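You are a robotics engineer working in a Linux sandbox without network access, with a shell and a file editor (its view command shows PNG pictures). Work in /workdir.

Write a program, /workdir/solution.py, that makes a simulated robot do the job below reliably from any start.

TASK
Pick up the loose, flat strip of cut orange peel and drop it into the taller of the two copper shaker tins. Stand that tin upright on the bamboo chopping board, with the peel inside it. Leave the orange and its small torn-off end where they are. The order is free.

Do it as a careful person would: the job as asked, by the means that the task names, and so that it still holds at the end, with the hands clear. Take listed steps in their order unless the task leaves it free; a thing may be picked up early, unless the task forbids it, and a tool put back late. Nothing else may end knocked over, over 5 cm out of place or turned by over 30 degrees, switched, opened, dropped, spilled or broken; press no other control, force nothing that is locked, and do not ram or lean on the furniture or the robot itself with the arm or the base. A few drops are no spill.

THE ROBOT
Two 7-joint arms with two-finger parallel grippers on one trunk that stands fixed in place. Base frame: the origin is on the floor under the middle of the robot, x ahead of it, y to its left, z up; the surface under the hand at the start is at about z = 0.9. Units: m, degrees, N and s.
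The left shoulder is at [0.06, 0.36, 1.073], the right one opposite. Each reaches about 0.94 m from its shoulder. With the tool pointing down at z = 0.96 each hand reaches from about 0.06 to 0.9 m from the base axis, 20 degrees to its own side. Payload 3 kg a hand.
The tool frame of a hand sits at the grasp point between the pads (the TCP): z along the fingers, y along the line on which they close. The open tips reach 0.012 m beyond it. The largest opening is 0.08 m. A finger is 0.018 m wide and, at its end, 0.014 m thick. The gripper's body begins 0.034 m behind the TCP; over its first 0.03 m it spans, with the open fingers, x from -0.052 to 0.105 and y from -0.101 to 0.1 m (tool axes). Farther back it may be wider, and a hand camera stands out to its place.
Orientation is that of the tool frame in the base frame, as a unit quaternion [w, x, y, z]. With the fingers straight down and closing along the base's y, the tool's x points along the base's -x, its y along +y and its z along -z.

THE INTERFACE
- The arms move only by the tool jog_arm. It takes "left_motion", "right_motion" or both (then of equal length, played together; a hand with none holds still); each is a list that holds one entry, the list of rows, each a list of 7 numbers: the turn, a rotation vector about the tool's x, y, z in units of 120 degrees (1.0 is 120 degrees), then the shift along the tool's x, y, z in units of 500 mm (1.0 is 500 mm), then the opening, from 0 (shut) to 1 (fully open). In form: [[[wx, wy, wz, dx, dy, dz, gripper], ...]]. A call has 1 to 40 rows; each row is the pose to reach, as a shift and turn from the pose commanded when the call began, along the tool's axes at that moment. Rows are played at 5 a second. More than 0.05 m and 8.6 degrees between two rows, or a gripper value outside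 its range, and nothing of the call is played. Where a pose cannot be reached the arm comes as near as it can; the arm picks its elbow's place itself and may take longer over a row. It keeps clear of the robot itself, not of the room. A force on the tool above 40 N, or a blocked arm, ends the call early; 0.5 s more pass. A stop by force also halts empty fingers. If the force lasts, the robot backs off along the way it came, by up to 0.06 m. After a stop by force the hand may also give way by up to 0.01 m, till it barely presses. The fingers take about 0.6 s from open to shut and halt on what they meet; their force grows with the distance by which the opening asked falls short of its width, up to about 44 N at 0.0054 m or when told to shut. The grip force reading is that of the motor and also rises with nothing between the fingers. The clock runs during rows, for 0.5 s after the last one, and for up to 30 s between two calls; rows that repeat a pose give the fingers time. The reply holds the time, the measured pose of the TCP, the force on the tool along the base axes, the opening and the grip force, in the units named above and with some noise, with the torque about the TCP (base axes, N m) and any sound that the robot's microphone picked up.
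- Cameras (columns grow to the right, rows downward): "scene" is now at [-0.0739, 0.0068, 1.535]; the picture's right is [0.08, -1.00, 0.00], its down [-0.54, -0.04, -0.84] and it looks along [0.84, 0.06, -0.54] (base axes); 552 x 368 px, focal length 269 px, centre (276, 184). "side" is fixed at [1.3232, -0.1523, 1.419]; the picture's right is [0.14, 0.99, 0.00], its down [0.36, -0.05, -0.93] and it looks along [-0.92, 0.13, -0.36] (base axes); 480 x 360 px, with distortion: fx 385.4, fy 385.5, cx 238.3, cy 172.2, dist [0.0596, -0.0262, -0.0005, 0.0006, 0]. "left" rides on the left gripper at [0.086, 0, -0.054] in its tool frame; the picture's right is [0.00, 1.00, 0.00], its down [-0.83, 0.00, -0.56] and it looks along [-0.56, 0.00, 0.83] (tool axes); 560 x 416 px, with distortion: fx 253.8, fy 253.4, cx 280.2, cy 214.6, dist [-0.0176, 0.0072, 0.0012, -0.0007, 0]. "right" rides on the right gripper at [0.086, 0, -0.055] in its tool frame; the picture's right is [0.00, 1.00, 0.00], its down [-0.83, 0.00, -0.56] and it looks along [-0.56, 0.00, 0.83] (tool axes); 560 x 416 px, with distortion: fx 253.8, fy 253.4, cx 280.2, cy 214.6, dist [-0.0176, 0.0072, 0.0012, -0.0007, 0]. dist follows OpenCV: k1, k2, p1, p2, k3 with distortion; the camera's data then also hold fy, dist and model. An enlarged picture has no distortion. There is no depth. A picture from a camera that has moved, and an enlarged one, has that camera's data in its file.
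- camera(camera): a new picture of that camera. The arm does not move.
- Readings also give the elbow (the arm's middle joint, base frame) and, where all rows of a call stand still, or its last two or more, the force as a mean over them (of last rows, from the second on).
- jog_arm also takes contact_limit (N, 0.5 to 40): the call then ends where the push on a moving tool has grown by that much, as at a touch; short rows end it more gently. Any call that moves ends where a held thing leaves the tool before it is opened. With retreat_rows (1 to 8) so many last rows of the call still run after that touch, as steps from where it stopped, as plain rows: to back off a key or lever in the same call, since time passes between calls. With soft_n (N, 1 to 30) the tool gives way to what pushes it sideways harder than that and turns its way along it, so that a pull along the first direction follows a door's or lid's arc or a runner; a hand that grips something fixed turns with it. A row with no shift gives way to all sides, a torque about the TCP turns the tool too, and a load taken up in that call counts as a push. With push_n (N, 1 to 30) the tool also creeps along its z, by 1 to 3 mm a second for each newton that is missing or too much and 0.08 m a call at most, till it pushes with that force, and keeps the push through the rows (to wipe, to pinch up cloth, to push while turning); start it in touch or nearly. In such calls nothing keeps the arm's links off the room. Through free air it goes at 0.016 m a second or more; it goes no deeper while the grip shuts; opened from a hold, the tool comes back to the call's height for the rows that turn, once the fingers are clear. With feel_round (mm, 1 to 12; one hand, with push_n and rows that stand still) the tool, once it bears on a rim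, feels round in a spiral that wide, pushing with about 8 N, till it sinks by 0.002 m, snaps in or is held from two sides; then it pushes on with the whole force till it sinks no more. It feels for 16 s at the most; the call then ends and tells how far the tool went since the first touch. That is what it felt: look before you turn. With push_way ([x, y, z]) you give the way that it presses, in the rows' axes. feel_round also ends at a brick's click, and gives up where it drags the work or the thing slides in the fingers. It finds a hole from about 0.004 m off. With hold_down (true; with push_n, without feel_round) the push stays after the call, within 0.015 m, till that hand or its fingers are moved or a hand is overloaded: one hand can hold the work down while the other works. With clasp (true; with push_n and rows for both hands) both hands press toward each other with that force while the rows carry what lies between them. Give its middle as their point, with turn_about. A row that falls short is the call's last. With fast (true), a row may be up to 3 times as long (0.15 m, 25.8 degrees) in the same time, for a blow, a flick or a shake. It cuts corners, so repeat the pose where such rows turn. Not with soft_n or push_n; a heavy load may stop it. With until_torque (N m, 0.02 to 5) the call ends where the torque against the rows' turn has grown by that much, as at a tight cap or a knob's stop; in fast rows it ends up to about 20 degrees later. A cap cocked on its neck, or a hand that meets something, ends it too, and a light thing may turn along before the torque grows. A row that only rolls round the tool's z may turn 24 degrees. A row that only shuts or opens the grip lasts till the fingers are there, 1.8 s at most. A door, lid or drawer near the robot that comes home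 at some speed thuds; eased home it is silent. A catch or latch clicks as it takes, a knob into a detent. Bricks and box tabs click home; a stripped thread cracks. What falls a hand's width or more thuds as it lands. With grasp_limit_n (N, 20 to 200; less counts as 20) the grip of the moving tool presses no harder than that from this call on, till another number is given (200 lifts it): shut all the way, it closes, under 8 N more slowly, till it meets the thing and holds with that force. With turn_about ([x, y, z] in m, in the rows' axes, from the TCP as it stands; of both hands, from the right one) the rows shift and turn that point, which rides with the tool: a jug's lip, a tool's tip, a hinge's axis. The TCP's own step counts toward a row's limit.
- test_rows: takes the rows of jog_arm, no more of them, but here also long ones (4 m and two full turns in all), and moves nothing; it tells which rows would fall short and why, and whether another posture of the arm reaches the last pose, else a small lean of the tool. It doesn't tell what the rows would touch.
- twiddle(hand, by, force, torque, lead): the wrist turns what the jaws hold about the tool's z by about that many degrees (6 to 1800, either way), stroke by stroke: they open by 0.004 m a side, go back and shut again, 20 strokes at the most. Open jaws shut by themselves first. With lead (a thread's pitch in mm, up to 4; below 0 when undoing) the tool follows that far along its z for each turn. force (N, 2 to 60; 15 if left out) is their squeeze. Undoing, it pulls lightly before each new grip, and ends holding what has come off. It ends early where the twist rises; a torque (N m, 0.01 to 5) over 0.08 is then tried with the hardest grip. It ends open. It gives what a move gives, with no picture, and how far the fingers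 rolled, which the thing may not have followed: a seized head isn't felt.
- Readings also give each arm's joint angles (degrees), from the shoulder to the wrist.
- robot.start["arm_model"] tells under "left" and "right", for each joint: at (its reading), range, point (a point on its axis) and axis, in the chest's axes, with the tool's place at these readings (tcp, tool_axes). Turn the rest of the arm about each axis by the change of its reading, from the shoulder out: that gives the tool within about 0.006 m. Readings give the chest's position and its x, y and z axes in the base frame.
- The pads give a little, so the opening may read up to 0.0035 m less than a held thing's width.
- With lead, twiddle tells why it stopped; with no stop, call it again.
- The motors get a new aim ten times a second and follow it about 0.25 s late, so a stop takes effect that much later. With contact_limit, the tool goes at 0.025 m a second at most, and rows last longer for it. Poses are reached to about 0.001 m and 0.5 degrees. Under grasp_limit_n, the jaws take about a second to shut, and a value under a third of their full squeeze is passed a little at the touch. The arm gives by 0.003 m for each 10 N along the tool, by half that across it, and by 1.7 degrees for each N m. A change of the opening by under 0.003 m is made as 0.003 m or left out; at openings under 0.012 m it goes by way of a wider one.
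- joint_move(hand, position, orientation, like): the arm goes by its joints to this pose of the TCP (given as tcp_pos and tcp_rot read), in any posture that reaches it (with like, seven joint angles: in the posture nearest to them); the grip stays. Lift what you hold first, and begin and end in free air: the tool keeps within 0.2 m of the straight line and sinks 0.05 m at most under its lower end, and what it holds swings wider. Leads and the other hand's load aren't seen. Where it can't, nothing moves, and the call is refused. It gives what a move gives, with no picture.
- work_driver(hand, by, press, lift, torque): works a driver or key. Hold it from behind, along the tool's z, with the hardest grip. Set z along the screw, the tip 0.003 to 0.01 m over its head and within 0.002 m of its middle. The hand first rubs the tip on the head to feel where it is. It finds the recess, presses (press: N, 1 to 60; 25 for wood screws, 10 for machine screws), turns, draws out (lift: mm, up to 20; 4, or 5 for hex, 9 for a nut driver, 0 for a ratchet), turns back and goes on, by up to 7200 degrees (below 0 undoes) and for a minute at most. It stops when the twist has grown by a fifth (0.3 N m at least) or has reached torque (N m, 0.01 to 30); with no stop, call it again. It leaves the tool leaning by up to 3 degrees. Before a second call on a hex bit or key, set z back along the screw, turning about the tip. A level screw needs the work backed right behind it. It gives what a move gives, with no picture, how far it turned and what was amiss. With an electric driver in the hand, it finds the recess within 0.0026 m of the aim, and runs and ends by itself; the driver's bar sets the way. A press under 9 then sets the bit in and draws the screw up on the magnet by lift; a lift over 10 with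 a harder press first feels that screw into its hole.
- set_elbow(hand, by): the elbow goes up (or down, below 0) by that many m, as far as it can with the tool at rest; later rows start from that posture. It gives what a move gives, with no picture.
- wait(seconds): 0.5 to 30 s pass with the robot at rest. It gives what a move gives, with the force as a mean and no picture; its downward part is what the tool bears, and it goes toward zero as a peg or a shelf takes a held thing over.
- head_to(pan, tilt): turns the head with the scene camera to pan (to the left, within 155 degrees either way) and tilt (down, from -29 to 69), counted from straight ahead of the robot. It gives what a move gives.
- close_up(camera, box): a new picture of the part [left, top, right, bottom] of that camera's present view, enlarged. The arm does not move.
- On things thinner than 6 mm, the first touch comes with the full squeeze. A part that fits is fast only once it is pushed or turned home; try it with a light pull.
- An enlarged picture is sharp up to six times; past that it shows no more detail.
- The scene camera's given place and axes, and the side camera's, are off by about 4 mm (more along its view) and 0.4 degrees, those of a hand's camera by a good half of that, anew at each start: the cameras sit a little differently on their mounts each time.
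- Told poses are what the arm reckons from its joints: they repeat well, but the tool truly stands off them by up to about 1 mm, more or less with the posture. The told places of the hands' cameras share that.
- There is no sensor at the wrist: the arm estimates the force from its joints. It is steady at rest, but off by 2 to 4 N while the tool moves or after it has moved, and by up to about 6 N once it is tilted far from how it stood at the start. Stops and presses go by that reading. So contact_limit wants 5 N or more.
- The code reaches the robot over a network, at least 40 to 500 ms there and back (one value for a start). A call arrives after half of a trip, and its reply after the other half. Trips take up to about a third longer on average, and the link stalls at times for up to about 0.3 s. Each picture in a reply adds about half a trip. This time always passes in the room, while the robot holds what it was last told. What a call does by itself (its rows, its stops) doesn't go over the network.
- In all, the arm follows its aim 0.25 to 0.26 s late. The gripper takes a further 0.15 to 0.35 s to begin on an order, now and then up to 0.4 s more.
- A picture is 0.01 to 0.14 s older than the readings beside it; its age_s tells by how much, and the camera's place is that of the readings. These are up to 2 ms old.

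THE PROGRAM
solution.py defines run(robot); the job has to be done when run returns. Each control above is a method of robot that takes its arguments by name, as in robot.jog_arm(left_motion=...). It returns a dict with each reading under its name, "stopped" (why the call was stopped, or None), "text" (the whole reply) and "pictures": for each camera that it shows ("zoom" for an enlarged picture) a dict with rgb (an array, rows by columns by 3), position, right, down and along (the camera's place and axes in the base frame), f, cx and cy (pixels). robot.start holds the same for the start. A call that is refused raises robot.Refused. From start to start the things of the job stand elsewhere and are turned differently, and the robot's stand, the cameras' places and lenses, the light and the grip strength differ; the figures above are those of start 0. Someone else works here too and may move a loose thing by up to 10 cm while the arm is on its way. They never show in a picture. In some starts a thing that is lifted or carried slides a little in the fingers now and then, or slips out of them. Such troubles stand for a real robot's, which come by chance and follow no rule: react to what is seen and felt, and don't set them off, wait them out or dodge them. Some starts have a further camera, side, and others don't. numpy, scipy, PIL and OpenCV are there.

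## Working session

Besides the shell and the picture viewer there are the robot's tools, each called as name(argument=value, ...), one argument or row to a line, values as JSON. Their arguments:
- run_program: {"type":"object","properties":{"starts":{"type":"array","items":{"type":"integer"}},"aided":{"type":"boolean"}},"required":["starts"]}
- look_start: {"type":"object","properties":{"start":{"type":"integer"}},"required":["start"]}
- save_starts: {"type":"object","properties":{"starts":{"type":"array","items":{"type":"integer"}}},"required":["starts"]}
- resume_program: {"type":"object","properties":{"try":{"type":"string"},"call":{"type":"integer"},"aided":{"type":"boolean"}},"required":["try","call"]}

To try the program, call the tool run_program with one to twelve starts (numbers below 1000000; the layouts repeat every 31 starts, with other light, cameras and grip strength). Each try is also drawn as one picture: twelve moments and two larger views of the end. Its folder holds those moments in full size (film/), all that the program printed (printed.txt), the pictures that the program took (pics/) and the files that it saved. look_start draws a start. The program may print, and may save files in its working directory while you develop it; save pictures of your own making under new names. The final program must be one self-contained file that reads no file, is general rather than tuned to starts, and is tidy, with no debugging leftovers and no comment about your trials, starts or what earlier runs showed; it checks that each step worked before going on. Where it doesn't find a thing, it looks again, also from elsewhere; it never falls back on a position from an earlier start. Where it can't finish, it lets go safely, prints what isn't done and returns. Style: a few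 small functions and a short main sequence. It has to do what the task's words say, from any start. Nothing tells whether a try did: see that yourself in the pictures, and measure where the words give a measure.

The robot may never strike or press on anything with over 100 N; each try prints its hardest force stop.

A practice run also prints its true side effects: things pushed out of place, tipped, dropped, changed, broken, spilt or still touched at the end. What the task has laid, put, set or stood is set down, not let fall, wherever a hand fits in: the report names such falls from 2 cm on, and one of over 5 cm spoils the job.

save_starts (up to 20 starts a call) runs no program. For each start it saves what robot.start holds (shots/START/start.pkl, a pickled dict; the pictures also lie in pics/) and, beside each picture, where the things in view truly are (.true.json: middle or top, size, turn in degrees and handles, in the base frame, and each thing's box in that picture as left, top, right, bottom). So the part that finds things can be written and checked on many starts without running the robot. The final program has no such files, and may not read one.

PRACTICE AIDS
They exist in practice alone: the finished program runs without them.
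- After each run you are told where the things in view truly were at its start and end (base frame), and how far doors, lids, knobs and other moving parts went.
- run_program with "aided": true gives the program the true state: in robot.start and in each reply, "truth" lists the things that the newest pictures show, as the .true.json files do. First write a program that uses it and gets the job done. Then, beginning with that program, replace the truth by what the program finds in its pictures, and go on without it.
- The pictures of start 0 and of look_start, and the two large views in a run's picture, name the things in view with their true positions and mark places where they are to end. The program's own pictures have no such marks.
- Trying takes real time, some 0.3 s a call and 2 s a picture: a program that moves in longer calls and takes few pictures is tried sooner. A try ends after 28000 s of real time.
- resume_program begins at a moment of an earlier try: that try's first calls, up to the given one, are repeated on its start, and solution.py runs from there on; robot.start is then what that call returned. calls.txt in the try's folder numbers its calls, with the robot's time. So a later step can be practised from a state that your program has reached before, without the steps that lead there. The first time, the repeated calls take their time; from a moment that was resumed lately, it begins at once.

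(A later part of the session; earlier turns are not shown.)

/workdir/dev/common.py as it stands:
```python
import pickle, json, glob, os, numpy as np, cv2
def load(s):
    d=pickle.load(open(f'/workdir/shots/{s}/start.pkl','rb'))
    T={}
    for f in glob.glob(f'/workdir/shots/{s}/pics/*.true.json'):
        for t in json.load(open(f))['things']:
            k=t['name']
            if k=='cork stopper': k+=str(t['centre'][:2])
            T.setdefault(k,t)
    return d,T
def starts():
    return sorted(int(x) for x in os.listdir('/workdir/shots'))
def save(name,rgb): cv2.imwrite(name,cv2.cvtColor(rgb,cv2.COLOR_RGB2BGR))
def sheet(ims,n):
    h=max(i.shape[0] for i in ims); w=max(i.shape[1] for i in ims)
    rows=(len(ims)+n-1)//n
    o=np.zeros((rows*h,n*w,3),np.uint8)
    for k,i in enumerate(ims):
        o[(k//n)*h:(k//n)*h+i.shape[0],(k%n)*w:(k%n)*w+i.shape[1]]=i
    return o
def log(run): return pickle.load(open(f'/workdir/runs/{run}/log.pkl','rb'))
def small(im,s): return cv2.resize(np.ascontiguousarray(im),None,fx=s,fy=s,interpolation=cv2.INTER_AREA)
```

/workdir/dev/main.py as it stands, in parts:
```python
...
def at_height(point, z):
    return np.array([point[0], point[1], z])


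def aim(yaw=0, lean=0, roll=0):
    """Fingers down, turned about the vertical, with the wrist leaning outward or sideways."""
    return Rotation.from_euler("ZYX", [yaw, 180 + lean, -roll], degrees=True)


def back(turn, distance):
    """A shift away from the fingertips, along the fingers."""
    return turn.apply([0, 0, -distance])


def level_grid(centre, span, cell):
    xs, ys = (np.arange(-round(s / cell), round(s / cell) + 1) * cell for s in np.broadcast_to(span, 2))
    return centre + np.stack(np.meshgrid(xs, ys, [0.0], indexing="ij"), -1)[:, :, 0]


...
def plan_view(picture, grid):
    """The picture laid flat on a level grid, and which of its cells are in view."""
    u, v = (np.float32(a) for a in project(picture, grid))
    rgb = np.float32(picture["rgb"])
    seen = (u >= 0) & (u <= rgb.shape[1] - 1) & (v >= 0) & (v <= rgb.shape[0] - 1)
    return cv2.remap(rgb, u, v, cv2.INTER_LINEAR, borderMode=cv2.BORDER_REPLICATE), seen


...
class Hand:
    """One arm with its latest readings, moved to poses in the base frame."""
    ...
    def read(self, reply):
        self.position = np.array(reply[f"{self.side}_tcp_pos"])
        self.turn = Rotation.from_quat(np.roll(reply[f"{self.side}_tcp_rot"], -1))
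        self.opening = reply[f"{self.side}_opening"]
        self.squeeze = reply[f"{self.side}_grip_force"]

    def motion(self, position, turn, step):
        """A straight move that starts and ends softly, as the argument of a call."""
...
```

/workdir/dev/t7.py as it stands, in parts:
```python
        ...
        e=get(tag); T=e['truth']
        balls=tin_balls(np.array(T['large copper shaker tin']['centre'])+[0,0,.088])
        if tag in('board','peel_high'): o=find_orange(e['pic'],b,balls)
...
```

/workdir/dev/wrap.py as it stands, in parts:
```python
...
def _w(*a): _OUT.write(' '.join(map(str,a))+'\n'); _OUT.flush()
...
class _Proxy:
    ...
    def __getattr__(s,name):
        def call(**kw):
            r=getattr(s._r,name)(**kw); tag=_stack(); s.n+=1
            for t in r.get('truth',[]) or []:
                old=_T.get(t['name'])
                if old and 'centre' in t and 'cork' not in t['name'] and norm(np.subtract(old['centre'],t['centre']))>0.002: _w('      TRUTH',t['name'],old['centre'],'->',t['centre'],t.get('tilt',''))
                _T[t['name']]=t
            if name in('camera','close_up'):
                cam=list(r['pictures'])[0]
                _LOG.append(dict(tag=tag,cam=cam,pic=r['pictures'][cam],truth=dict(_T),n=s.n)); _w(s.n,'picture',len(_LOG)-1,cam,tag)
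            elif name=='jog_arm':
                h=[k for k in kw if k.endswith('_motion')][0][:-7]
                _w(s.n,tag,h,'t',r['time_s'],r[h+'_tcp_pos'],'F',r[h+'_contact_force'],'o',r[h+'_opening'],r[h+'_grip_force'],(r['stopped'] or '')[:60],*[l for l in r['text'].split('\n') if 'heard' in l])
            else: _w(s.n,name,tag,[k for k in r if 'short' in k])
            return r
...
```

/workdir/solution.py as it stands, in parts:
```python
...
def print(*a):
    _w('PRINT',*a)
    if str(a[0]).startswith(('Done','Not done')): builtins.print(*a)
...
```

```bash
cd /workdir/runs; for s in 3 10 11 12 13 14 15 16 17 18 19 20; do echo "$s: $(grep -h 'PRINT inside' 014_start$s/out.txt | awk '{printf "%.2f/%.2f ", $3,$4}') | $(grep -h '    plan_grasp' 014_start$s/out.txt | cut -c16-)"; done; for s in 3 16 19; do echo == $s; grep -v -e picture -e find_board -e withdraw -e test_rows 014_start$s/out.txt | sed -n '5,30p' | sed 's/<stand_tin_on_board//; s/large copper shaker //' | grep -v -e peel -e orange| cut -c1-150; done
```

```text
3: 0.93/0.00 0.78/0.37  | [0.6994 0.1526 0.932 ] [13. 30. -0.] 0.0033
10: 0.90/0.00 0.61/0.90  | [0.7018 0.1996 0.932 ] [13. 30. -0.] 0.0045
11: 0.93/0.00 0.74/0.86  | [0.6571 0.1055 0.932 ] [14. 30. -0.] 0.0072
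12: 0.72/0.00 0.47/0.95  | [0.659  0.1566 0.932 ] [15. 30.  0.] 0.0073
13: 0.81/0.00 0.74/0.85  | [0.6973 0.1535 0.932 ] [15. 30.  0.] 0.0013
14: 0.92/0.00 0.80/0.27  | [0.6586 0.1525 0.932 ] [14. 30.  0.] 0.0069
15: 0.93/0.00 0.75/0.87  | [0.6573 0.1045 0.932 ] [16. 30. -0.] 0.0059
16: 0.73/0.00 0.74/0.00 0.48/0.85  | [0.7001 0.1516 0.932 ] [14. 30.  0.] 0.0024
[0.6998 0.1513 0.932 ] [14. 30. -0.] 0.0032
17: 0.68/0.00 0.72/0.45  | [0.6985 0.1535 0.932 ] [15. 30. -0.] -0.0003
18: 0.94/0.00 0.73/0.89  | [0.7006 0.2016 0.932 ] [14. 30.  0.] 0.0018
19: 0.89/0.00 0.89/0.00 0.64/0.86  | [0.6997 0.1556 0.932 ] [14. 30.  0.] 0.0025
[0.6999 0.1556 0.932 ] [15. 30. -0.] 0.0021
20: 0.80/0.00 0.76/0.97  | [0.6597 0.1039 0.932 ] [13. 30.  0.] 0.0062
== 3
    free_spot [0.556 0.044 0.918]
10 grip_tin right t 11.2 [0.5396, -0.304, 1.2161] F [2.3, 1.2, 0.4] o 0.04 0.1 
    find_rim [ 0.542 -0.256  1.076] 0 0.86
12 grip_tin right t 16.3 [0.5422, -0.2997, 1.1063] F [1.9, 1.2, 1.9] o 0.04 0.0 
    find_rim [ 0.541 -0.257  1.078] 0 0.78
14 grip_tin right t 19.1 [0.5415, -0.2999, 1.0576] F [-0.6, 2.6, 0.0] o 0.04 0.0 
15 grip_tin right t 20.8 [0.5416, -0.2998, 1.058] F [-0.3, 1.9, 0.4] o 0.0044 35.7 
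      TRUTH tin [0.541, -0.258, 0.988] -> [0.541, -0.259, 1.036] 1
16 carry_tin right t 22.2 [0.541, -0.3003, 1.1058] F [1.2, 1.7, -2.9] o 0.0042 36.1 
17 carry_tin right t 23.4 [0.5417, -0.2995, 1.106] F [1.5, 0.8, -2.3] o 0.0042 36.3 
      TRUTH tin [0.542, -0.258, 1.036] -> [0.558, 0.042, 1.035] 1
18 carry_tin right t 28.5 [0.5582, 0.0014, 1.1057] F [0.7, 2.2, -2.8] o 0.0042 35.8 
      TRUTH tin [0.558, 0.042, 1.035] -> [0.558, 0.042, 1.007] 1
19 carry_tin right t 31.7 [0.558, 0.0007, 1.077] F [0.6, 2.4, -2.2] o 0.0044 35.9 stopped in row 13 (right hand): the force on the tool change
      TRUTH tin [0.558, 0.042, 1.007] -> [0.558, 0.04, 1.007] 0
20 stand_tin_on_board right t 33.3 [0.5581, 0.0006, 1.077] F [0.2, 2.7, -0.7] o 0.0304 0.0 
21 stand_tin_on_board right t 34.5 [0.5583, -0.0048, 1.1367] F [1.7, 2.0, 1.4] o 0.0304 0.2 
    find_rim [0.561 0.037 1.088] 0 0.77
    find_rim [0.557 0.041 1.094] 0 0.93
PRINT inside 0.93061554 0.0
== 16
    free_spot [0.56  0.044 0.918]
10 grip_tin right t 11.9 [0.5285, -0.2134, 1.2143] F [-2.1, 0.7, 2.1] o 0.04 0.0 
    find_rim [ 0.528 -0.17   1.076] 0 0.62
12 grip_tin right t 17.0 [0.5286, -0.2129, 1.1061] F [-1.0, 0.7, 2.0] o 0.04 0.1 
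    find_rim [ 0.531 -0.169  1.072] 0 0.76
14 grip_tin right t 20.1 [0.5307, -0.2131, 1.0526] F [-2.1, 1.0, 0.4] o 0.04 0.0 
      TRUTH tin [0.526, -0.169, 0.988] -> [0.53, -0.171, 0.988] 0
15 grip_tin right t 21.9 [0.5305, -0.213, 1.0528] F [-2.2, 1.3, 1.6] o 0.0047 34.0 
      TRUTH tin [0.53, -0.171, 0.988] -> [0.53, -0.172, 1.041] 0
16 carry_tin right t 23.5 [0.5306, -0.213, 1.1061] F [-1.3, 1.4, 1.0] o 0.0037 34.0 
17 carry_tin right t 24.7 [0.5309, -0.213, 1.1067] F [-1.3, 1.5, 1.0] o 0.0037 33.8 
      TRUTH tin [0.531, -0.172, 1.042] -> [0.559, 0.042, 1.042] 0
18 carry_tin right t 28.7 [0.5593, 0.0004, 1.1073] F [-0.7, 0.0, -0.3] o 0.0037 34.5 
      TRUTH tin [0.559, 0.042, 1.042] -> [0.559, 0.042, 1.007] 0
19 carry_tin right t 32.4 [0.5595, -0.0, 1.0717] F [1.2, 2.8, -0.6] o 0.0037 33.3 stopped in row 15 (right hand): the force on the tool change
20 stand_tin_on_board right t 34.0 [0.5594, -0.0, 1.0718] F [1.3, 2.5, 1.3] o 0.0298 0.0 
21 stand_tin_on_board right t 35.2 [0.5596, -0.0054, 1.1318] F [-0.4, 1.5, 1.4] o 0.0298 0.1 
    find_rim [0.561 0.04  1.094] 0 0.74
    find_rim [0.559 0.042 1.094] 0 0.73
PRINT inside 0.73389757 0.0
== 19
    free_spot [0.546 0.053 0.918]
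10 grip_tin right t 12.1 [0.5136, -0.2347, 1.2157] F [-0.8, -2.0, -1.2] o 0.04 0.1 
    find_rim [ 0.513 -0.191  1.076] 0 0.72
12 grip_tin right t 17.3 [0.5138, -0.2339, 1.1058] F [-0.5, 1.3, 0.4] o 0.04 0.1 
    find_rim [ 0.514 -0.19   1.074] 0 0.75
14 grip_tin right t 20.3 [0.5146, -0.2337, 1.0545] F [-1.3, -1.4, -2.3] o 0.04 0.0 
15 grip_tin right t 22.1 [0.5148, -0.2335, 1.0546] F [-0.6, -0.9, -2.2] o 0.0043 32.7 
      TRUTH tin [0.515, -0.192, 0.988] -> [0.514, -0.193, 1.04] 0
16 carry_tin right t 23.5 [0.5139, -0.2339, 1.1062] F [-1.2, 0.4, -3.8] o 0.0043 33.1 
17 carry_tin right t 24.8 [0.515, -0.2332, 1.1068] F [-0.9, -1.5, -3.6] o 0.0043 33.4 
      TRUTH tin [0.515, -0.192, 1.04] -> [0.547, 0.051, 1.039] 0
18 carry_tin right t 29.2 [0.5474, 0.0093, 1.1058] F [-1.0, 0.0, -1.6] o 0.0043 33.4 
      TRUTH tin [0.547, 0.051, 1.039] -> [0.548, 0.051, 1.007] 0
19 carry_tin right t 32.8 [0.5479, 0.0089, 1.0732] F [-1.5, -0.6, -2.7] o 0.0043 32.9 stopped in row 15 (right hand): the force on the tool change
20 stand_tin_on_board right t 34.4 [0.5479, 0.009, 1.0732] F [-1.8, -0.7, -0.6] o 0.0303 0.0 
21 stand_tin_on_board right t 35.6 [0.5471, 0.0041, 1.1325] F [0.1, -0.5, -2.1] o 0.0303 0.1 
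    find_rim [0.546 0.055 1.094] 0 0.78
    find_rim [0.548 0.054 1.094] 0 0.89
PRINT inside 0.89342725 0.0
```

```bash
cd /workdir/runs; for s in 16 19; do echo == $s; grep -v -e picture -e find_board -e withdraw -e test_rows 014_start$s/out.txt | sed -n '/plan_grasp/,$p' | sed 's/<put_peel_in_tin//; s/large copper shaker //; s/ F \[[^]]*\]//' | head -32| cut -c1-135; done; grep -c test_rows 014_start*/out.txt | tr '\n' ' '; grep -h -e 'TRUTH part' -e 'TRUTH half' -e 'TRUTH torn' -e heard 014_start*/out.txt | cut -c1-200 | head
```

```text
== 16
    plan_grasp [0.7001 0.1516 0.932 ] [14. 30.  0.] 0.0024
37 pick_peel left t 49.8 [0.7225, 0.1545, 1.1388] o 0.0561 0.1 
38 pick_peel left t 52.6 [0.7272, 0.1598, 0.9828] o 0.0561 0.1 
39 pick_peel left t 54.7 [0.7152, 0.1534, 0.9547] o 0.0561 0.2 
    find_peel [0.7019 0.1524 0.918 ] -153 0.91
41 pick_peel left t 56.3 [0.7153, 0.1532, 0.9533] o 0.0561 0.1 
42 pick_peel left t 57.9 [0.7153, 0.1531, 0.9542] o 0.036 0.2 
43 pick_peel left t 59.1 [0.7152, 0.1533, 0.959] o 0.018 0.0 
44 carry_peel left t 60.8 [0.7232, 0.1564, 0.9756] o 0.018 0.0 
    find_rim [0.561 0.04  1.094] 0 0.74
51 peel_is_inside left t 70.5 [0.623, 0.0397, 1.183] o 0.0797 0.1 
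    find_rim [0.559 0.041 1.094] 0 0.74
PRINT inside 0.73591715 0.0
53 look_for_fruit left t 72.6 [0.623, 0.1187, 1.2183] o 0.0797 0.1 
    find_orange [0.6411 0.1887 0.957 ] 0 0.72
    find_peel [0.7014 0.1525 0.918 ] -152 0.92
55 look_for_fruit left t 75.4 [0.7213, 0.1541, 1.1384] o 0.0797 0.0 
    find_orange [0.638  0.1881 0.957 ] 0 0.69
    find_peel [0.6998 0.1513 0.918 ] -154 0.91
    plan_grasp [0.6998 0.1513 0.932 ] [14. 30. -0.] 0.0032
60 pick_peel left t 77.3 [0.7212, 0.1567, 1.1382] o 0.0558 0.1 
61 pick_peel left t 79.7 [0.7269, 0.1599, 0.9832] o 0.0558 0.2 
62 pick_peel left t 81.7 [0.7136, 0.153, 0.9548] o 0.0558 0.0 
    find_peel [0.702  0.1525 0.918 ] -153 0.9
64 pick_peel left t 85.2 [0.703, 0.1525, 0.934] o 0.0558 0.1 stopped in row 14 (left hand): the force on the tool changed
65 pick_peel left t 86.7 [0.7028, 0.1526, 0.9346] o 0.0363 2.0 
      TRUTH orange peel [0.701, 0.15, 0.922] -> [0.701, 0.15, 0.925] 
66 pick_peel left t 88.3 [0.7035, 0.1518, 0.9438] o 0.017 2.7 stopped in row 3 (left hand): the held thing left the tool; 
      TRUTH orange peel [0.701, 0.15, 0.925] -> [0.726, 0.158, 0.965] 
67 carry_peel left t 89.8 [0.7273, 0.159, 0.9855] o 0.0167 1.8 
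      TRUTH orange peel [0.726, 0.158, 0.965] -> [0.725, 0.159, 0.968] 
68 carry_peel left t 91.0 [0.7262, 0.16, 0.9886] o 0.0167 1.9 
== 19
    plan_grasp [0.6997 0.1556 0.932 ] [14. 30.  0.] 0.0025
37 pick_peel left t 50.8 [0.7224, 0.1584, 1.1387] o 0.056 0.1 
38 pick_peel left t 53.2 [0.7269, 0.1627, 0.9836] o 0.056 0.0 
39 pick_peel left t 55.0 [0.7171, 0.1599, 0.96] o 0.056 0.1 
    find_peel [0.7003 0.155  0.918 ] -154 0.92
41 pick_peel left t 57.1 [0.716, 0.158, 0.9552] o 0.056 0.1 
42 pick_peel left t 59.1 [0.7161, 0.1581, 0.9562] o 0.036 0.1 
43 pick_peel left t 60.3 [0.7159, 0.158, 0.961] o 0.0179 0.1 
44 carry_peel left t 61.5 [0.7245, 0.1606, 0.9775] o 0.0179 0.0 
    find_rim [0.546 0.055 1.094] 0 0.79
51 peel_is_inside left t 70.8 [0.6085, 0.0548, 1.1832] o 0.08 0.0 
    find_rim [0.547 0.054 1.094] 0 0.89
PRINT inside 0.88994104 0.00043725404459991256
53 look_for_fruit left t 72.2 [0.6257, 0.1286, 1.2184] o 0.08 0.0 
    find_orange [0.6383 0.1927 0.957 ] 0 0.78
    find_peel [0.7002 0.1561 0.918 ] -153 0.9
55 look_for_fruit left t 74.2 [0.7208, 0.1567, 1.1384] o 0.08 0.1 
    find_orange [0.639  0.1914 0.957 ] 0 0.71
    find_peel [0.6999 0.1556 0.918 ] -153 0.92
    plan_grasp [0.6999 0.1556 0.932 ] [15. 30. -0.] 0.0021
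60 pick_peel left t 76.2 [0.7219, 0.1592, 1.1385] o 0.056 0.1 
61 pick_peel left t 78.5 [0.7275, 0.1625, 0.9839] o 0.056 0.0 
62 pick_peel left t 80.5 [0.7129, 0.1588, 0.9541] o 0.056 0.0 
    find_peel [0.7004 0.1548 0.918 ] -153 0.91
64 pick_peel left t 84.0 [0.7012, 0.1556, 0.9338] o 0.056 0.0 stopped in row 13 (left hand): the force on the tool changed
      TRUTH orange peel [0.701, 0.152, 0.923] -> [0.7, 0.154, 0.922] 
65 pick_peel left t 85.6 [0.7013, 0.1555, 0.9342] o 0.0365 2.0 
      TRUTH orange peel [0.7, 0.154, 0.922] -> [0.701, 0.154, 0.924] 
66 pick_peel left t 86.9 [0.702, 0.1557, 0.9424] o 0.0186 3.4 
      TRUTH orange peel [0.701, 0.154, 0.924] -> [0.721, 0.16, 0.955] 
67 carry_peel left t 88.0 [0.7218, 0.1609, 0.9748] o 0.0181 2.0 stopped in row 3 (left hand): the held thing left the tool; 
      TRUTH orange peel [0.721, 0.16, 0.955] -> [0.726, 0.162, 0.969] 
014_start10/out.txt:3 014_start11/out.txt:2 014_start12/out.txt:2 014_start13/out.txt:3 014_start14/out.txt:2 014_start15/out.txt:2 014_start16/out.txt:6 014_start17/out.txt:3 014_start18/out.txt:3 014_start19/out.txt:6 014_start20/out.txt:2 014_start3/out.txt:3 
```

```bash
cd /workdir/runs; ls 014_start16; grep -E '^ *(38|39|41|44|64)\b' 014_start16/calls.txt | cut -c1-900; grep -E '^ *(39|41)\b' 014_start19/calls.txt | cut -c1-700; grep -h -E 'carry_peel|pick_peel' 014_start{3,13,17}/out.txt | sed 's/<put_peel_in_tin//; s/ F \[[^]]*\]//' | cut -c1-75 | awk 'NR<=26'
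```

```text
calls.txt
film
film.png
log.pkl
out.txt
pics
printed.txt
solution.py
38 52.6 s jog_arm
39 54.7 s jog_arm
41 56.3 s jog_arm
44 60.8 s jog_arm
64 85.2 s jog_arm
39 55.0 s jog_arm
41 57.1 s jog_arm
34 test_rows plan_grasp<pick_peel ['left hand would fall short']
35 test_rows plan_grasp<pick_peel []
36 test_rows plan_grasp<pick_peel []
37 pick_peel left t 48.5 [0.7218, 0.1547, 1.1376] o 0.0561 0.1 
38 pick_peel left t 50.6 [0.7257, 0.1603, 0.9907] o 0.0561 0.0 
39 pick_peel left t 52.8 [0.7112, 0.155, 0.954] o 0.0561 0.1 
40 picture 12 left pick_peel
41 pick_peel left t 56.4 [0.7007, 0.1528, 0.933] o 0.0561 0.0 stopped in ro
42 pick_peel left t 57.9 [0.7006, 0.1526, 0.9347] o 0.0343 2.9 
43 pick_peel left t 59.5 [0.7013, 0.1522, 0.9426] o 0.0174 2.2 stopped in r
44 carry_peel left t 60.9 [0.7252, 0.1582, 0.9848] o 0.0172 1.8 
45 carry_peel left t 61.9 [0.7243, 0.1586, 0.9874] o 0.0172 1.7 
46 carry_peel left t 62.9 [0.7242, 0.1588, 0.9884] o 0.0172 2.1 
47 carry_peel left t 65.0 [0.7012, 0.152, 1.139] o 0.0172 1.4 
48 carry_peel<drop_peel left t 67.6 [0.5538, 0.0374, 1.1387] o 0.0172 1.3 
50 carry_peel<drop_peel left t 70.1 [0.551, 0.041, 1.0943] o 0.0172 1.6 
34 test_rows plan_grasp<pick_peel ['left hand would fall short']
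35 test_rows plan_grasp<pick_peel []
36 test_rows plan_grasp<pick_peel []
37 pick_peel left t 53.5 [0.7202, 0.1563, 1.1375] o 0.056 0.1 
38 pick_peel left t 56.3 [0.7252, 0.162, 0.985] o 0.056 0.0 
39 pick_peel left t 58.4 [0.7091, 0.1569, 0.9535] o 0.056 0.0 
40 picture 12 left pick_peel
41 pick_peel left t 61.9 [0.7009, 0.1537, 0.9344] o 0.056 0.0 stopped in ro
42 pick_peel left t 63.6 [0.7008, 0.1534, 0.9361] o 0.0363 1.3 
43 pick_peel left t 65.4 [0.7014, 0.1537, 0.943] o 0.0188 3.6 
```

```bash
cd /workdir/dev; cat main.py > ../solution.py; cat >> ../solution.py <<'E'

def run(robot):
    h=Hand(robot,'left'); h.asked=0.056
    print(h.position, robot.start['left_joint angles'])
    turn=aim(14,30); p=np.array([0.7006,0.1514,0.932])+back(turn,-0.008)
    for k in range(2):
        r=robot.jog_arm(**h.motion(p,turn,0.003),contact_limit=5); h.read(r)
        print([l[:260] for l in r['text'].split('\n') if not l.startswith(('right','chest','head','left_wr','left_tcp_rot','left_op','left_grip'))], r['stopped'])
E
```

```text
(no output)
```

resume_program(
  try="014_start16",
  call=39,
)

```text
start 16: the program ran to its end; ended at 59 s after 2 calls; force stops 0; side effects: board is still touched; picture: runs/015_start16/film.png
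truly, at the start (base frame, m): orange peel middle [0.701, 0.151, 0.923]; large copper shaker tin middle [0.526, -0.169, 0.988], turned -28.0 degrees; chopping board top [0.628, 0.142, 0.918], turned 88.0 degrees; cork stopper middle [0.75, -0.139, 1.158], turned 129.0 degrees; half-lifted orange peel middle [0.668, 0.163, 0.968], turned 90.0 degrees; bitters cap middle [0.67, -0.146, 1.062], turned 112.0 degrees; part-peeled orange middle [0.641, 0.187, 0.955], turned 90.0 degrees; bamboo chopping board middle [0.628, 0.142, 0.909], turned 88.0 degrees; cork stopper middle [0.854, -0.209, 1.158], turned 142.0 degrees; bitters bottle middle [0.67, -0.146, 0.984], turned 112.0 degrees; gilt rocks glass middle [0.535, -0.45, 0.946], turned 110.0 degrees; gilt glass mug middle [0.686, -0.344, 0.946], turned 18.0 degrees; rye whiskey bottle middle [0.75, -0.139, 1.029], turned 129.0 degrees; torn orange end middle [0.582, -0.067, 0.917], turned 90.0 degrees
truly, at the end (base frame, m): orange peel middle [0.701, 0.151, 0.923]; large copper shaker tin middle [0.559, 0.041, 1.007], turned -30.0 degrees; chopping board top [0.628, 0.142, 0.918], turned 88.0 degrees; half-lifted orange peel middle [0.668, 0.163, 0.968], turned 90.0 degrees; part-peeled orange middle [0.641, 0.187, 0.955], turned 90.0 degrees; bamboo chopping board middle [0.628, 0.142, 0.909], turned 88.0 degrees; torn orange end middle [0.582, -0.067, 0.917], turned 90.0 degrees; rye whiskey bottle middle [0.75, -0.139, 1.029], turned 129.0 degrees; bitters bottle middle [0.67, -0.146, 0.984], turned 112.0 degrees; bitters cap middle [0.67, -0.146, 1.062], turned 112.0 degrees; cork stopper middle [0.75, -0.139, 1.158], turned 129.0 degrees; cork stopper middle [0.854, -0.209, 1.158], turned 142.0 degrees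; wheat whiskey bottle middle [0.854, -0.209, 1.029], turned 142.0 degrees; gilt rocks glass middle [0.535, -0.45, 0.946], turned 110.0 degrees; gilt glass mug middle [0.686, -0.344, 0.946], turned 18.0 degrees; tall copper jigger middle [0.65, -0.515, 0.961], turned 90.0 degrees
truly, parts that move: syrup pump slides from 0 (shut) to 13 (open) mm: -0 at the start, -0 to -0 on the way, -0 at the end
[0.7139 0.1541 0.9553] [10.9, 55.2, 4.6, 48.9, 10.3, 103.2, 28.3]
['time_s: 58.2', 'left_tcp_pos: [0.7014, 0.1515, 0.9338]', 'left_contact_force: [-0.4, 2.4, 2.1]', 'left_joint angles: [11.1, 50.8, 4.5, 59.7, 10.5, 96.2, 27.3]', 'left_elbow: [0.35, 0.296, 1.2089]', "left joints allow a turn about the tool's z of: [250.0, -100.0]", "stopped in row 14 (left hand): the force on the tool changed by as much as was asked; the commanded pose now lies on the row's line, as far along as the tool got"] stopped in row 14 (left hand): the force on the tool changed by as much as was asked; the commanded pose now lies on the row's line, as far along as the tool got
['time_s: 59.4', 'left_tcp_pos: [0.7014, 0.1517, 0.9338]', 'left_contact_force: [-1.6, 0.0, 3.2]', 'left_joint angles: [11.1, 50.8, 4.5, 59.8, 10.5, 96.1, 27.3]', 'left_elbow: [0.3499, 0.297, 1.2089]', "left joints allow a turn about the tool's z of: [250.0, -100.0]", "stopped in row 3 (left hand): the force on the tool changed by as much as was asked; the commanded pose now lies on the row's line, as far along as the tool got"] stopped in row 3 (left hand): the force on the tool changed by as much as was asked; the commanded pose now lies on the row's line, as far along as the tool got
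```

```bash
cd /workdir/dev; python3 - <<'E'
s=open('wrap.py').read()
s=s.replace("""*[l for l in r['text'].split('\\n') if 'heard' in l])""","""*[l[:230] for l in r['text'].split('\\n') if not l.startswith(('right_','left_','chest','head pan','time_s','left joints allow','right joints allow','stopped','truth')) and len(l)<600])
                if 'contact_limit' in kw: _w('        joints',r[h+'_joint angles'],'rows',len(kw[h+'_motion'][0]))""")
open('wrap.py','w').write(s)
E
cat main.py wrap.py > ../solution.py
```

```text
(no output)
```

run_program(
  starts=[16,19],
  aided=true,
)

```text
start 16: the program ran to its end; ended at 136 s after 100 calls; force stops 0; side effects: none; picture: runs/016_start16/film.png
truly, at the start (base frame, m): orange peel middle [0.701, 0.151, 0.923]; large copper shaker tin middle [0.526, -0.169, 0.988], turned -28.0 degrees; chopping board top [0.628, 0.142, 0.918], turned 88.0 degrees; cork stopper middle [0.75, -0.139, 1.158], turned 129.0 degrees; half-lifted orange peel middle [0.668, 0.163, 0.968], turned 90.0 degrees; bitters cap middle [0.67, -0.146, 1.062], turned 112.0 degrees; part-peeled orange middle [0.641, 0.187, 0.955], turned 90.0 degrees; bamboo chopping board middle [0.628, 0.142, 0.909], turned 88.0 degrees; cork stopper middle [0.854, -0.209, 1.158], turned 142.0 degrees; bitters bottle middle [0.67, -0.146, 0.984], turned 112.0 degrees; gilt rocks glass middle [0.535, -0.45, 0.946], turned 110.0 degrees; gilt glass mug middle [0.686, -0.344, 0.946], turned 18.0 degrees; rye whiskey bottle middle [0.75, -0.139, 1.029], turned 129.0 degrees; torn orange end middle [0.582, -0.067, 0.917], turned 90.0 degrees
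truly, at the end (base frame, m): orange peel middle [0.561, 0.045, 0.937]; large copper shaker tin middle [0.56, 0.04, 1.007], turned -26.0 degrees; chopping board top [0.628, 0.142, 0.918], turned 88.0 degrees; cork stopper middle [0.75, -0.139, 1.158], turned 129.0 degrees; bitters cap middle [0.67, -0.146, 1.062], turned 112.0 degrees; part-peeled orange middle [0.641, 0.187, 0.955], turned 90.0 degrees; half-lifted orange peel middle [0.668, 0.163, 0.968], turned 90.0 degrees; cork stopper middle [0.854, -0.209, 1.158], turned 142.0 degrees; bamboo chopping board middle [0.628, 0.142, 0.909], turned 88.0 degrees; bitters bottle middle [0.67, -0.146, 0.984], turned 112.0 degrees; gilt rocks glass middle [0.535, -0.45, 0.946], turned 110.0 degrees; gilt glass mug middle [0.686, -0.344, 0.946], turned 18.0 degrees; syrup pump middle [0.588, 0.65, 1.08], slid to -0.0 (shut 0.0, open 0.013); rye whiskey bottle middle [0.75, -0.139, 1.029], turned 129.0 degrees; tall copper jigger middle [0.65, -0.515, 0.961], turned 90.0 degrees
truly, parts that move: syrup pump slides from 0 (shut) to 13 (open) mm: -0 at the start, -0 to -0 on the way, -0 at the end
Done: the tall tin stands on the board with the peel inside it.

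start 19: the program ran to its end; ended at 87 s after 61 calls; force stops 0; side effects: none; picture: runs/016_start19/film.png
truly, at the start (base frame, m): orange peel middle [0.701, 0.152, 0.923]; large copper shaker tin middle [0.515, -0.192, 0.988], turned -84.0 degrees; chopping board top [0.628, 0.143, 0.918], turned 88.0 degrees; cork stopper middle [0.75, -0.139, 1.158], turned 129.0 degrees; bitters cap middle [0.67, -0.145, 1.062], turned 112.0 degrees; cork stopper middle [0.854, -0.208, 1.158], turned 142.0 degrees; half-lifted orange peel middle [0.668, 0.163, 0.968], turned 90.0 degrees; part-peeled orange middle [0.641, 0.188, 0.955], turned 90.0 degrees; bitters bottle middle [0.67, -0.145, 0.984], turned 112.0 degrees
truly, at the end (base frame, m): orange peel middle [0.545, 0.056, 0.936]; large copper shaker tin middle [0.546, 0.05, 1.007], turned -84.0 degrees; chopping board top [0.628, 0.143, 0.918], turned 88.0 degrees; cork stopper middle [0.75, -0.139, 1.158], turned 129.0 degrees; bitters cap middle [0.67, -0.145, 1.062], turned 112.0 degrees; part-peeled orange middle [0.641, 0.188, 0.955], turned 90.0 degrees; half-lifted orange peel middle [0.668, 0.163, 0.968], turned 90.0 degrees; cork stopper middle [0.854, -0.208, 1.158], turned 142.0 degrees; bamboo chopping board middle [0.628, 0.143, 0.909], turned 88.0 degrees; bitters bottle middle [0.67, -0.145, 0.984], turned 112.0 degrees; gilt rocks glass middle [0.535, -0.45, 0.946], turned 110.0 degrees; gilt glass mug middle [0.687, -0.344, 0.946], turned 18.0 degrees; rye whiskey bottle middle [0.75, -0.139, 1.029], turned 129.0 degrees; tall copper jigger middle [0.65, -0.515, 0.961], turned 90.0 degrees
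truly, parts that move: syrup pump slides from 0 (shut) to 13 (open) mm: -0 at the start, -0 to -0 on the way, -0 at the end
Done: the tall tin stands on the board with the peel inside it.
```

```bash
cd /workdir/runs; for s in 16 19; do echo == $s; grep -A1 -h pick_peel 016_start$s/out.txt | grep -v -e test_rows -e '^--' | sed 's/<put_peel_in_tin//' | cut -c1-330 | head -12; done
```

```text
== 16
    plan_grasp [0.7    0.1517 0.932 ] [14. 30.  0.] 0.0037
53 pick_peel left t 74.3 [0.7216, 0.1538, 1.1388] F [0.5, 0.6, 2.0] o 0.0561 0.1  left hand out of reach, approached as far as the arm can: row 3 (row 3: the arm is stretched; short by 0.005 m and 9.0 degrees)
54 pick_peel left t 76.5 [0.7274, 0.1589, 0.9907] F [0.2, 2.0, 2.1] o 0.0561 0.1  left hand out of reach, approached as far as the arm can: row 8 (row 8: the arm is stretched; short by 0.007 m and 1.0 degrees)
55 pick_peel left t 78.7 [0.7122, 0.1544, 0.9529] F [0.9, -0.4, -0.1] o 0.0561 0.0 
        joints [5.3, 54.5, 15.6, 51.9, 2.2, 100.9, 31.1] rows 3
56 picture 18 left pick_peel
    find_peel [0.7024 0.1522 0.918 ] -153 0.91
57 pick_peel left t 81.3 [0.7073, 0.1527, 0.9428] F [-1.4, 2.5, 1.5] o 0.0561 0.1 stopped in row 9 (left hand): the force on the tool changed 
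        joints [5.0, 53.2, 15.6, 55.9, 2.3, 98.2, 30.9] rows 16
58 pick_peel left t 82.9 [0.7071, 0.153, 0.9439] F [-0.4, 3.0, -0.1] o 0.036 0.0 
59 pick_peel left t 84.1 [0.7072, 0.1531, 0.949] F [1.0, 0.5, 0.5] o 0.018 0.0 
60 carry_peel left t 85.2 [0.7266, 0.158, 0.9837] F [-0.2, 1.4, 0.0] o 0.018 0.0  left hand out of reach, approached as far as the arm can: row 2 (row 2: the arm is stretched; short by 0.005 m and 0.0 degrees)
== 19
    plan_grasp [0.6999 0.1558 0.932 ] [14. 30. -0.] 0.0022
37 pick_peel left t 50.5 [0.7227, 0.1585, 1.139] F [1.1, 0.7, -0.2] o 0.056 0.1  left hand out of reach, approached as far as the arm can: row 3 (row 3: the arm is stretched; short by 0.004 m and 9.0 degrees)
38 pick_peel left t 53.1 [0.7263, 0.1628, 0.9841] F [-0.2, -0.3, -1.3] o 0.056 0.1 
39 pick_peel left t 55.0 [0.7134, 0.1591, 0.9539] F [0.9, -1.6, 2.1] o 0.056 0.1 
        joints [7.8, 54.4, 10.1, 51.1, 6.1, 101.7, 29.7] rows 3
40 picture 12 left pick_peel
    find_peel [0.7005 0.1547 0.918 ] -154 0.91
41 pick_peel left t 58.4 [0.7019, 0.1552, 0.9339] F [0.5, -0.2, 1.4] o 0.056 0.5 stopped in row 13 (left hand): the force on the tool changed
        joints [7.4, 50.7, 10.2, 60.6, 6.6, 95.3, 28.9] rows 17
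42 pick_peel left t 60.4 [0.7019, 0.1549, 0.9343] F [0.1, -0.7, 1.5] o 0.0365 1.5 
      TRUTH orange peel [0.7, 0.153, 0.922] -> [0.701, 0.154, 0.924] 
43 pick_peel left t 61.6 [0.7023, 0.1553, 0.9426] F [0.2, -0.9, 3.7] o 0.019 3.2 
```

```bash
cd /workdir/runs; grep -v -e picture -e find_board -e 'withdraw' -e test_rows -e joints -e find_orange 016_start16/out.txt | sed 's/<put_peel_in_tin//; s/<stand_tin_on_board//; s/large copper shaker //' | sed -n '3,26p' | cut -c1-210; echo; grep -h -o 'hand out of reach.*\|hand [a-z]* [a-z ]*:' 016_start*/out.txt | cut -c1-40 | sort | uniq -c
```

```text
7 look_for_fruit left t 7.6 [0.6309, 0.1238, 1.2171] F [0.8, 1.7, 2.0] o 0.08 0.1 
    find_peel [0.7016 0.1524 0.918 ] -153 0.9
    free_spot [0.56  0.044 0.918]
10 grip_tin right t 12.0 [0.528, -0.214, 1.2161] F [-1.3, 0.1, 2.8] o 0.04 0.1 
    find_rim [ 0.528 -0.17   1.076] 0 0.62
      TRUTH tin [0.526, -0.169, 0.988] -> [0.538, -0.213, 0.988] 0
12 grip_tin right t 17.2 [0.5286, -0.2134, 1.1061] F [0.2, 1.3, 1.6] o 0.04 0.1 
    find_rim [ 0.526 -0.196  1.066] 0 0.1
14 stand_tin_on_board right t 19.1 [0.5286, -0.2135, 1.1061] F [-0.3, 1.6, 1.0] o 0.0301 0.0 
15 stand_tin_on_board right t 20.3 [0.5284, -0.2188, 1.1655] F [2.8, 1.4, -0.3] o 0.0301 0.1 
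    find_rim [ 0.54  -0.215  1.076] 0 0.79
22 look_for_fruit left t 28.6 [0.6293, 0.1237, 1.2176] F [0.0, -1.7, 2.8] o 0.08 0.1 
    find_peel [0.7017 0.1526 0.918 ] -154 0.92
    free_spot [0.56  0.044 0.918]
25 grip_tin right t 32.9 [0.5395, -0.2584, 1.2166] F [0.4, -0.2, 1.0] o 0.04 0.1 
    find_rim [ 0.54  -0.214  1.076] 0 0.63
27 grip_tin right t 38.1 [0.5411, -0.2575, 1.106] F [-0.6, 1.9, 3.2] o 0.04 0.1 
    find_rim [ 0.544 -0.212  1.07 ] 0 0.76
29 grip_tin right t 41.2 [0.5433, -0.256, 1.05] F [0.2, 1.4, -0.1] o 0.04 0.1 
      TRUTH tin [0.538, -0.214, 0.988] -> [0.543, -0.215, 0.988] 0
30 grip_tin right t 43.0 [0.5434, -0.2561, 1.0504] F [-0.1, 0.5, 1.8] o 0.0034 34.1 
      TRUTH tin [0.543, -0.215, 0.988] -> [0.543, -0.215, 1.043] 0
31 carry_tin right t 44.6 [0.5439, -0.2561, 1.1055] F [0.4, 1.1, -3.3] o 0.0034 33.8 
32 carry_tin right t 45.9 [0.5428, -0.2558, 1.1067] F [0.6, 0.2, -2.3] o 0.0028 33.8 

     12 hand out of reach, approached as far as 
```

```bash
cd /workdir/dev; cat > t8.py <<'E'
from common import *
from main import *
import sys,glob
ims=[]
for run in ['014_start14','014_start3','014_start17','014_start12','014_start16','014_start13']:
    L=[e for e in log(run) if e['tag']=='peel_is_inside']
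    for e in (L[0],L[-1]):
        c=np.array(e['truth']['large copper shaker tin']['centre'])
        ims.append(np.uint8(np.clip(plan_view(e['pic'],level_grid(at_height(c,0.928),0.11,0.001))[0]*1.5,0,255)))
save('s.png',sheet(ims,6))
E
python3 t8.py
```

```text
(no output)
```

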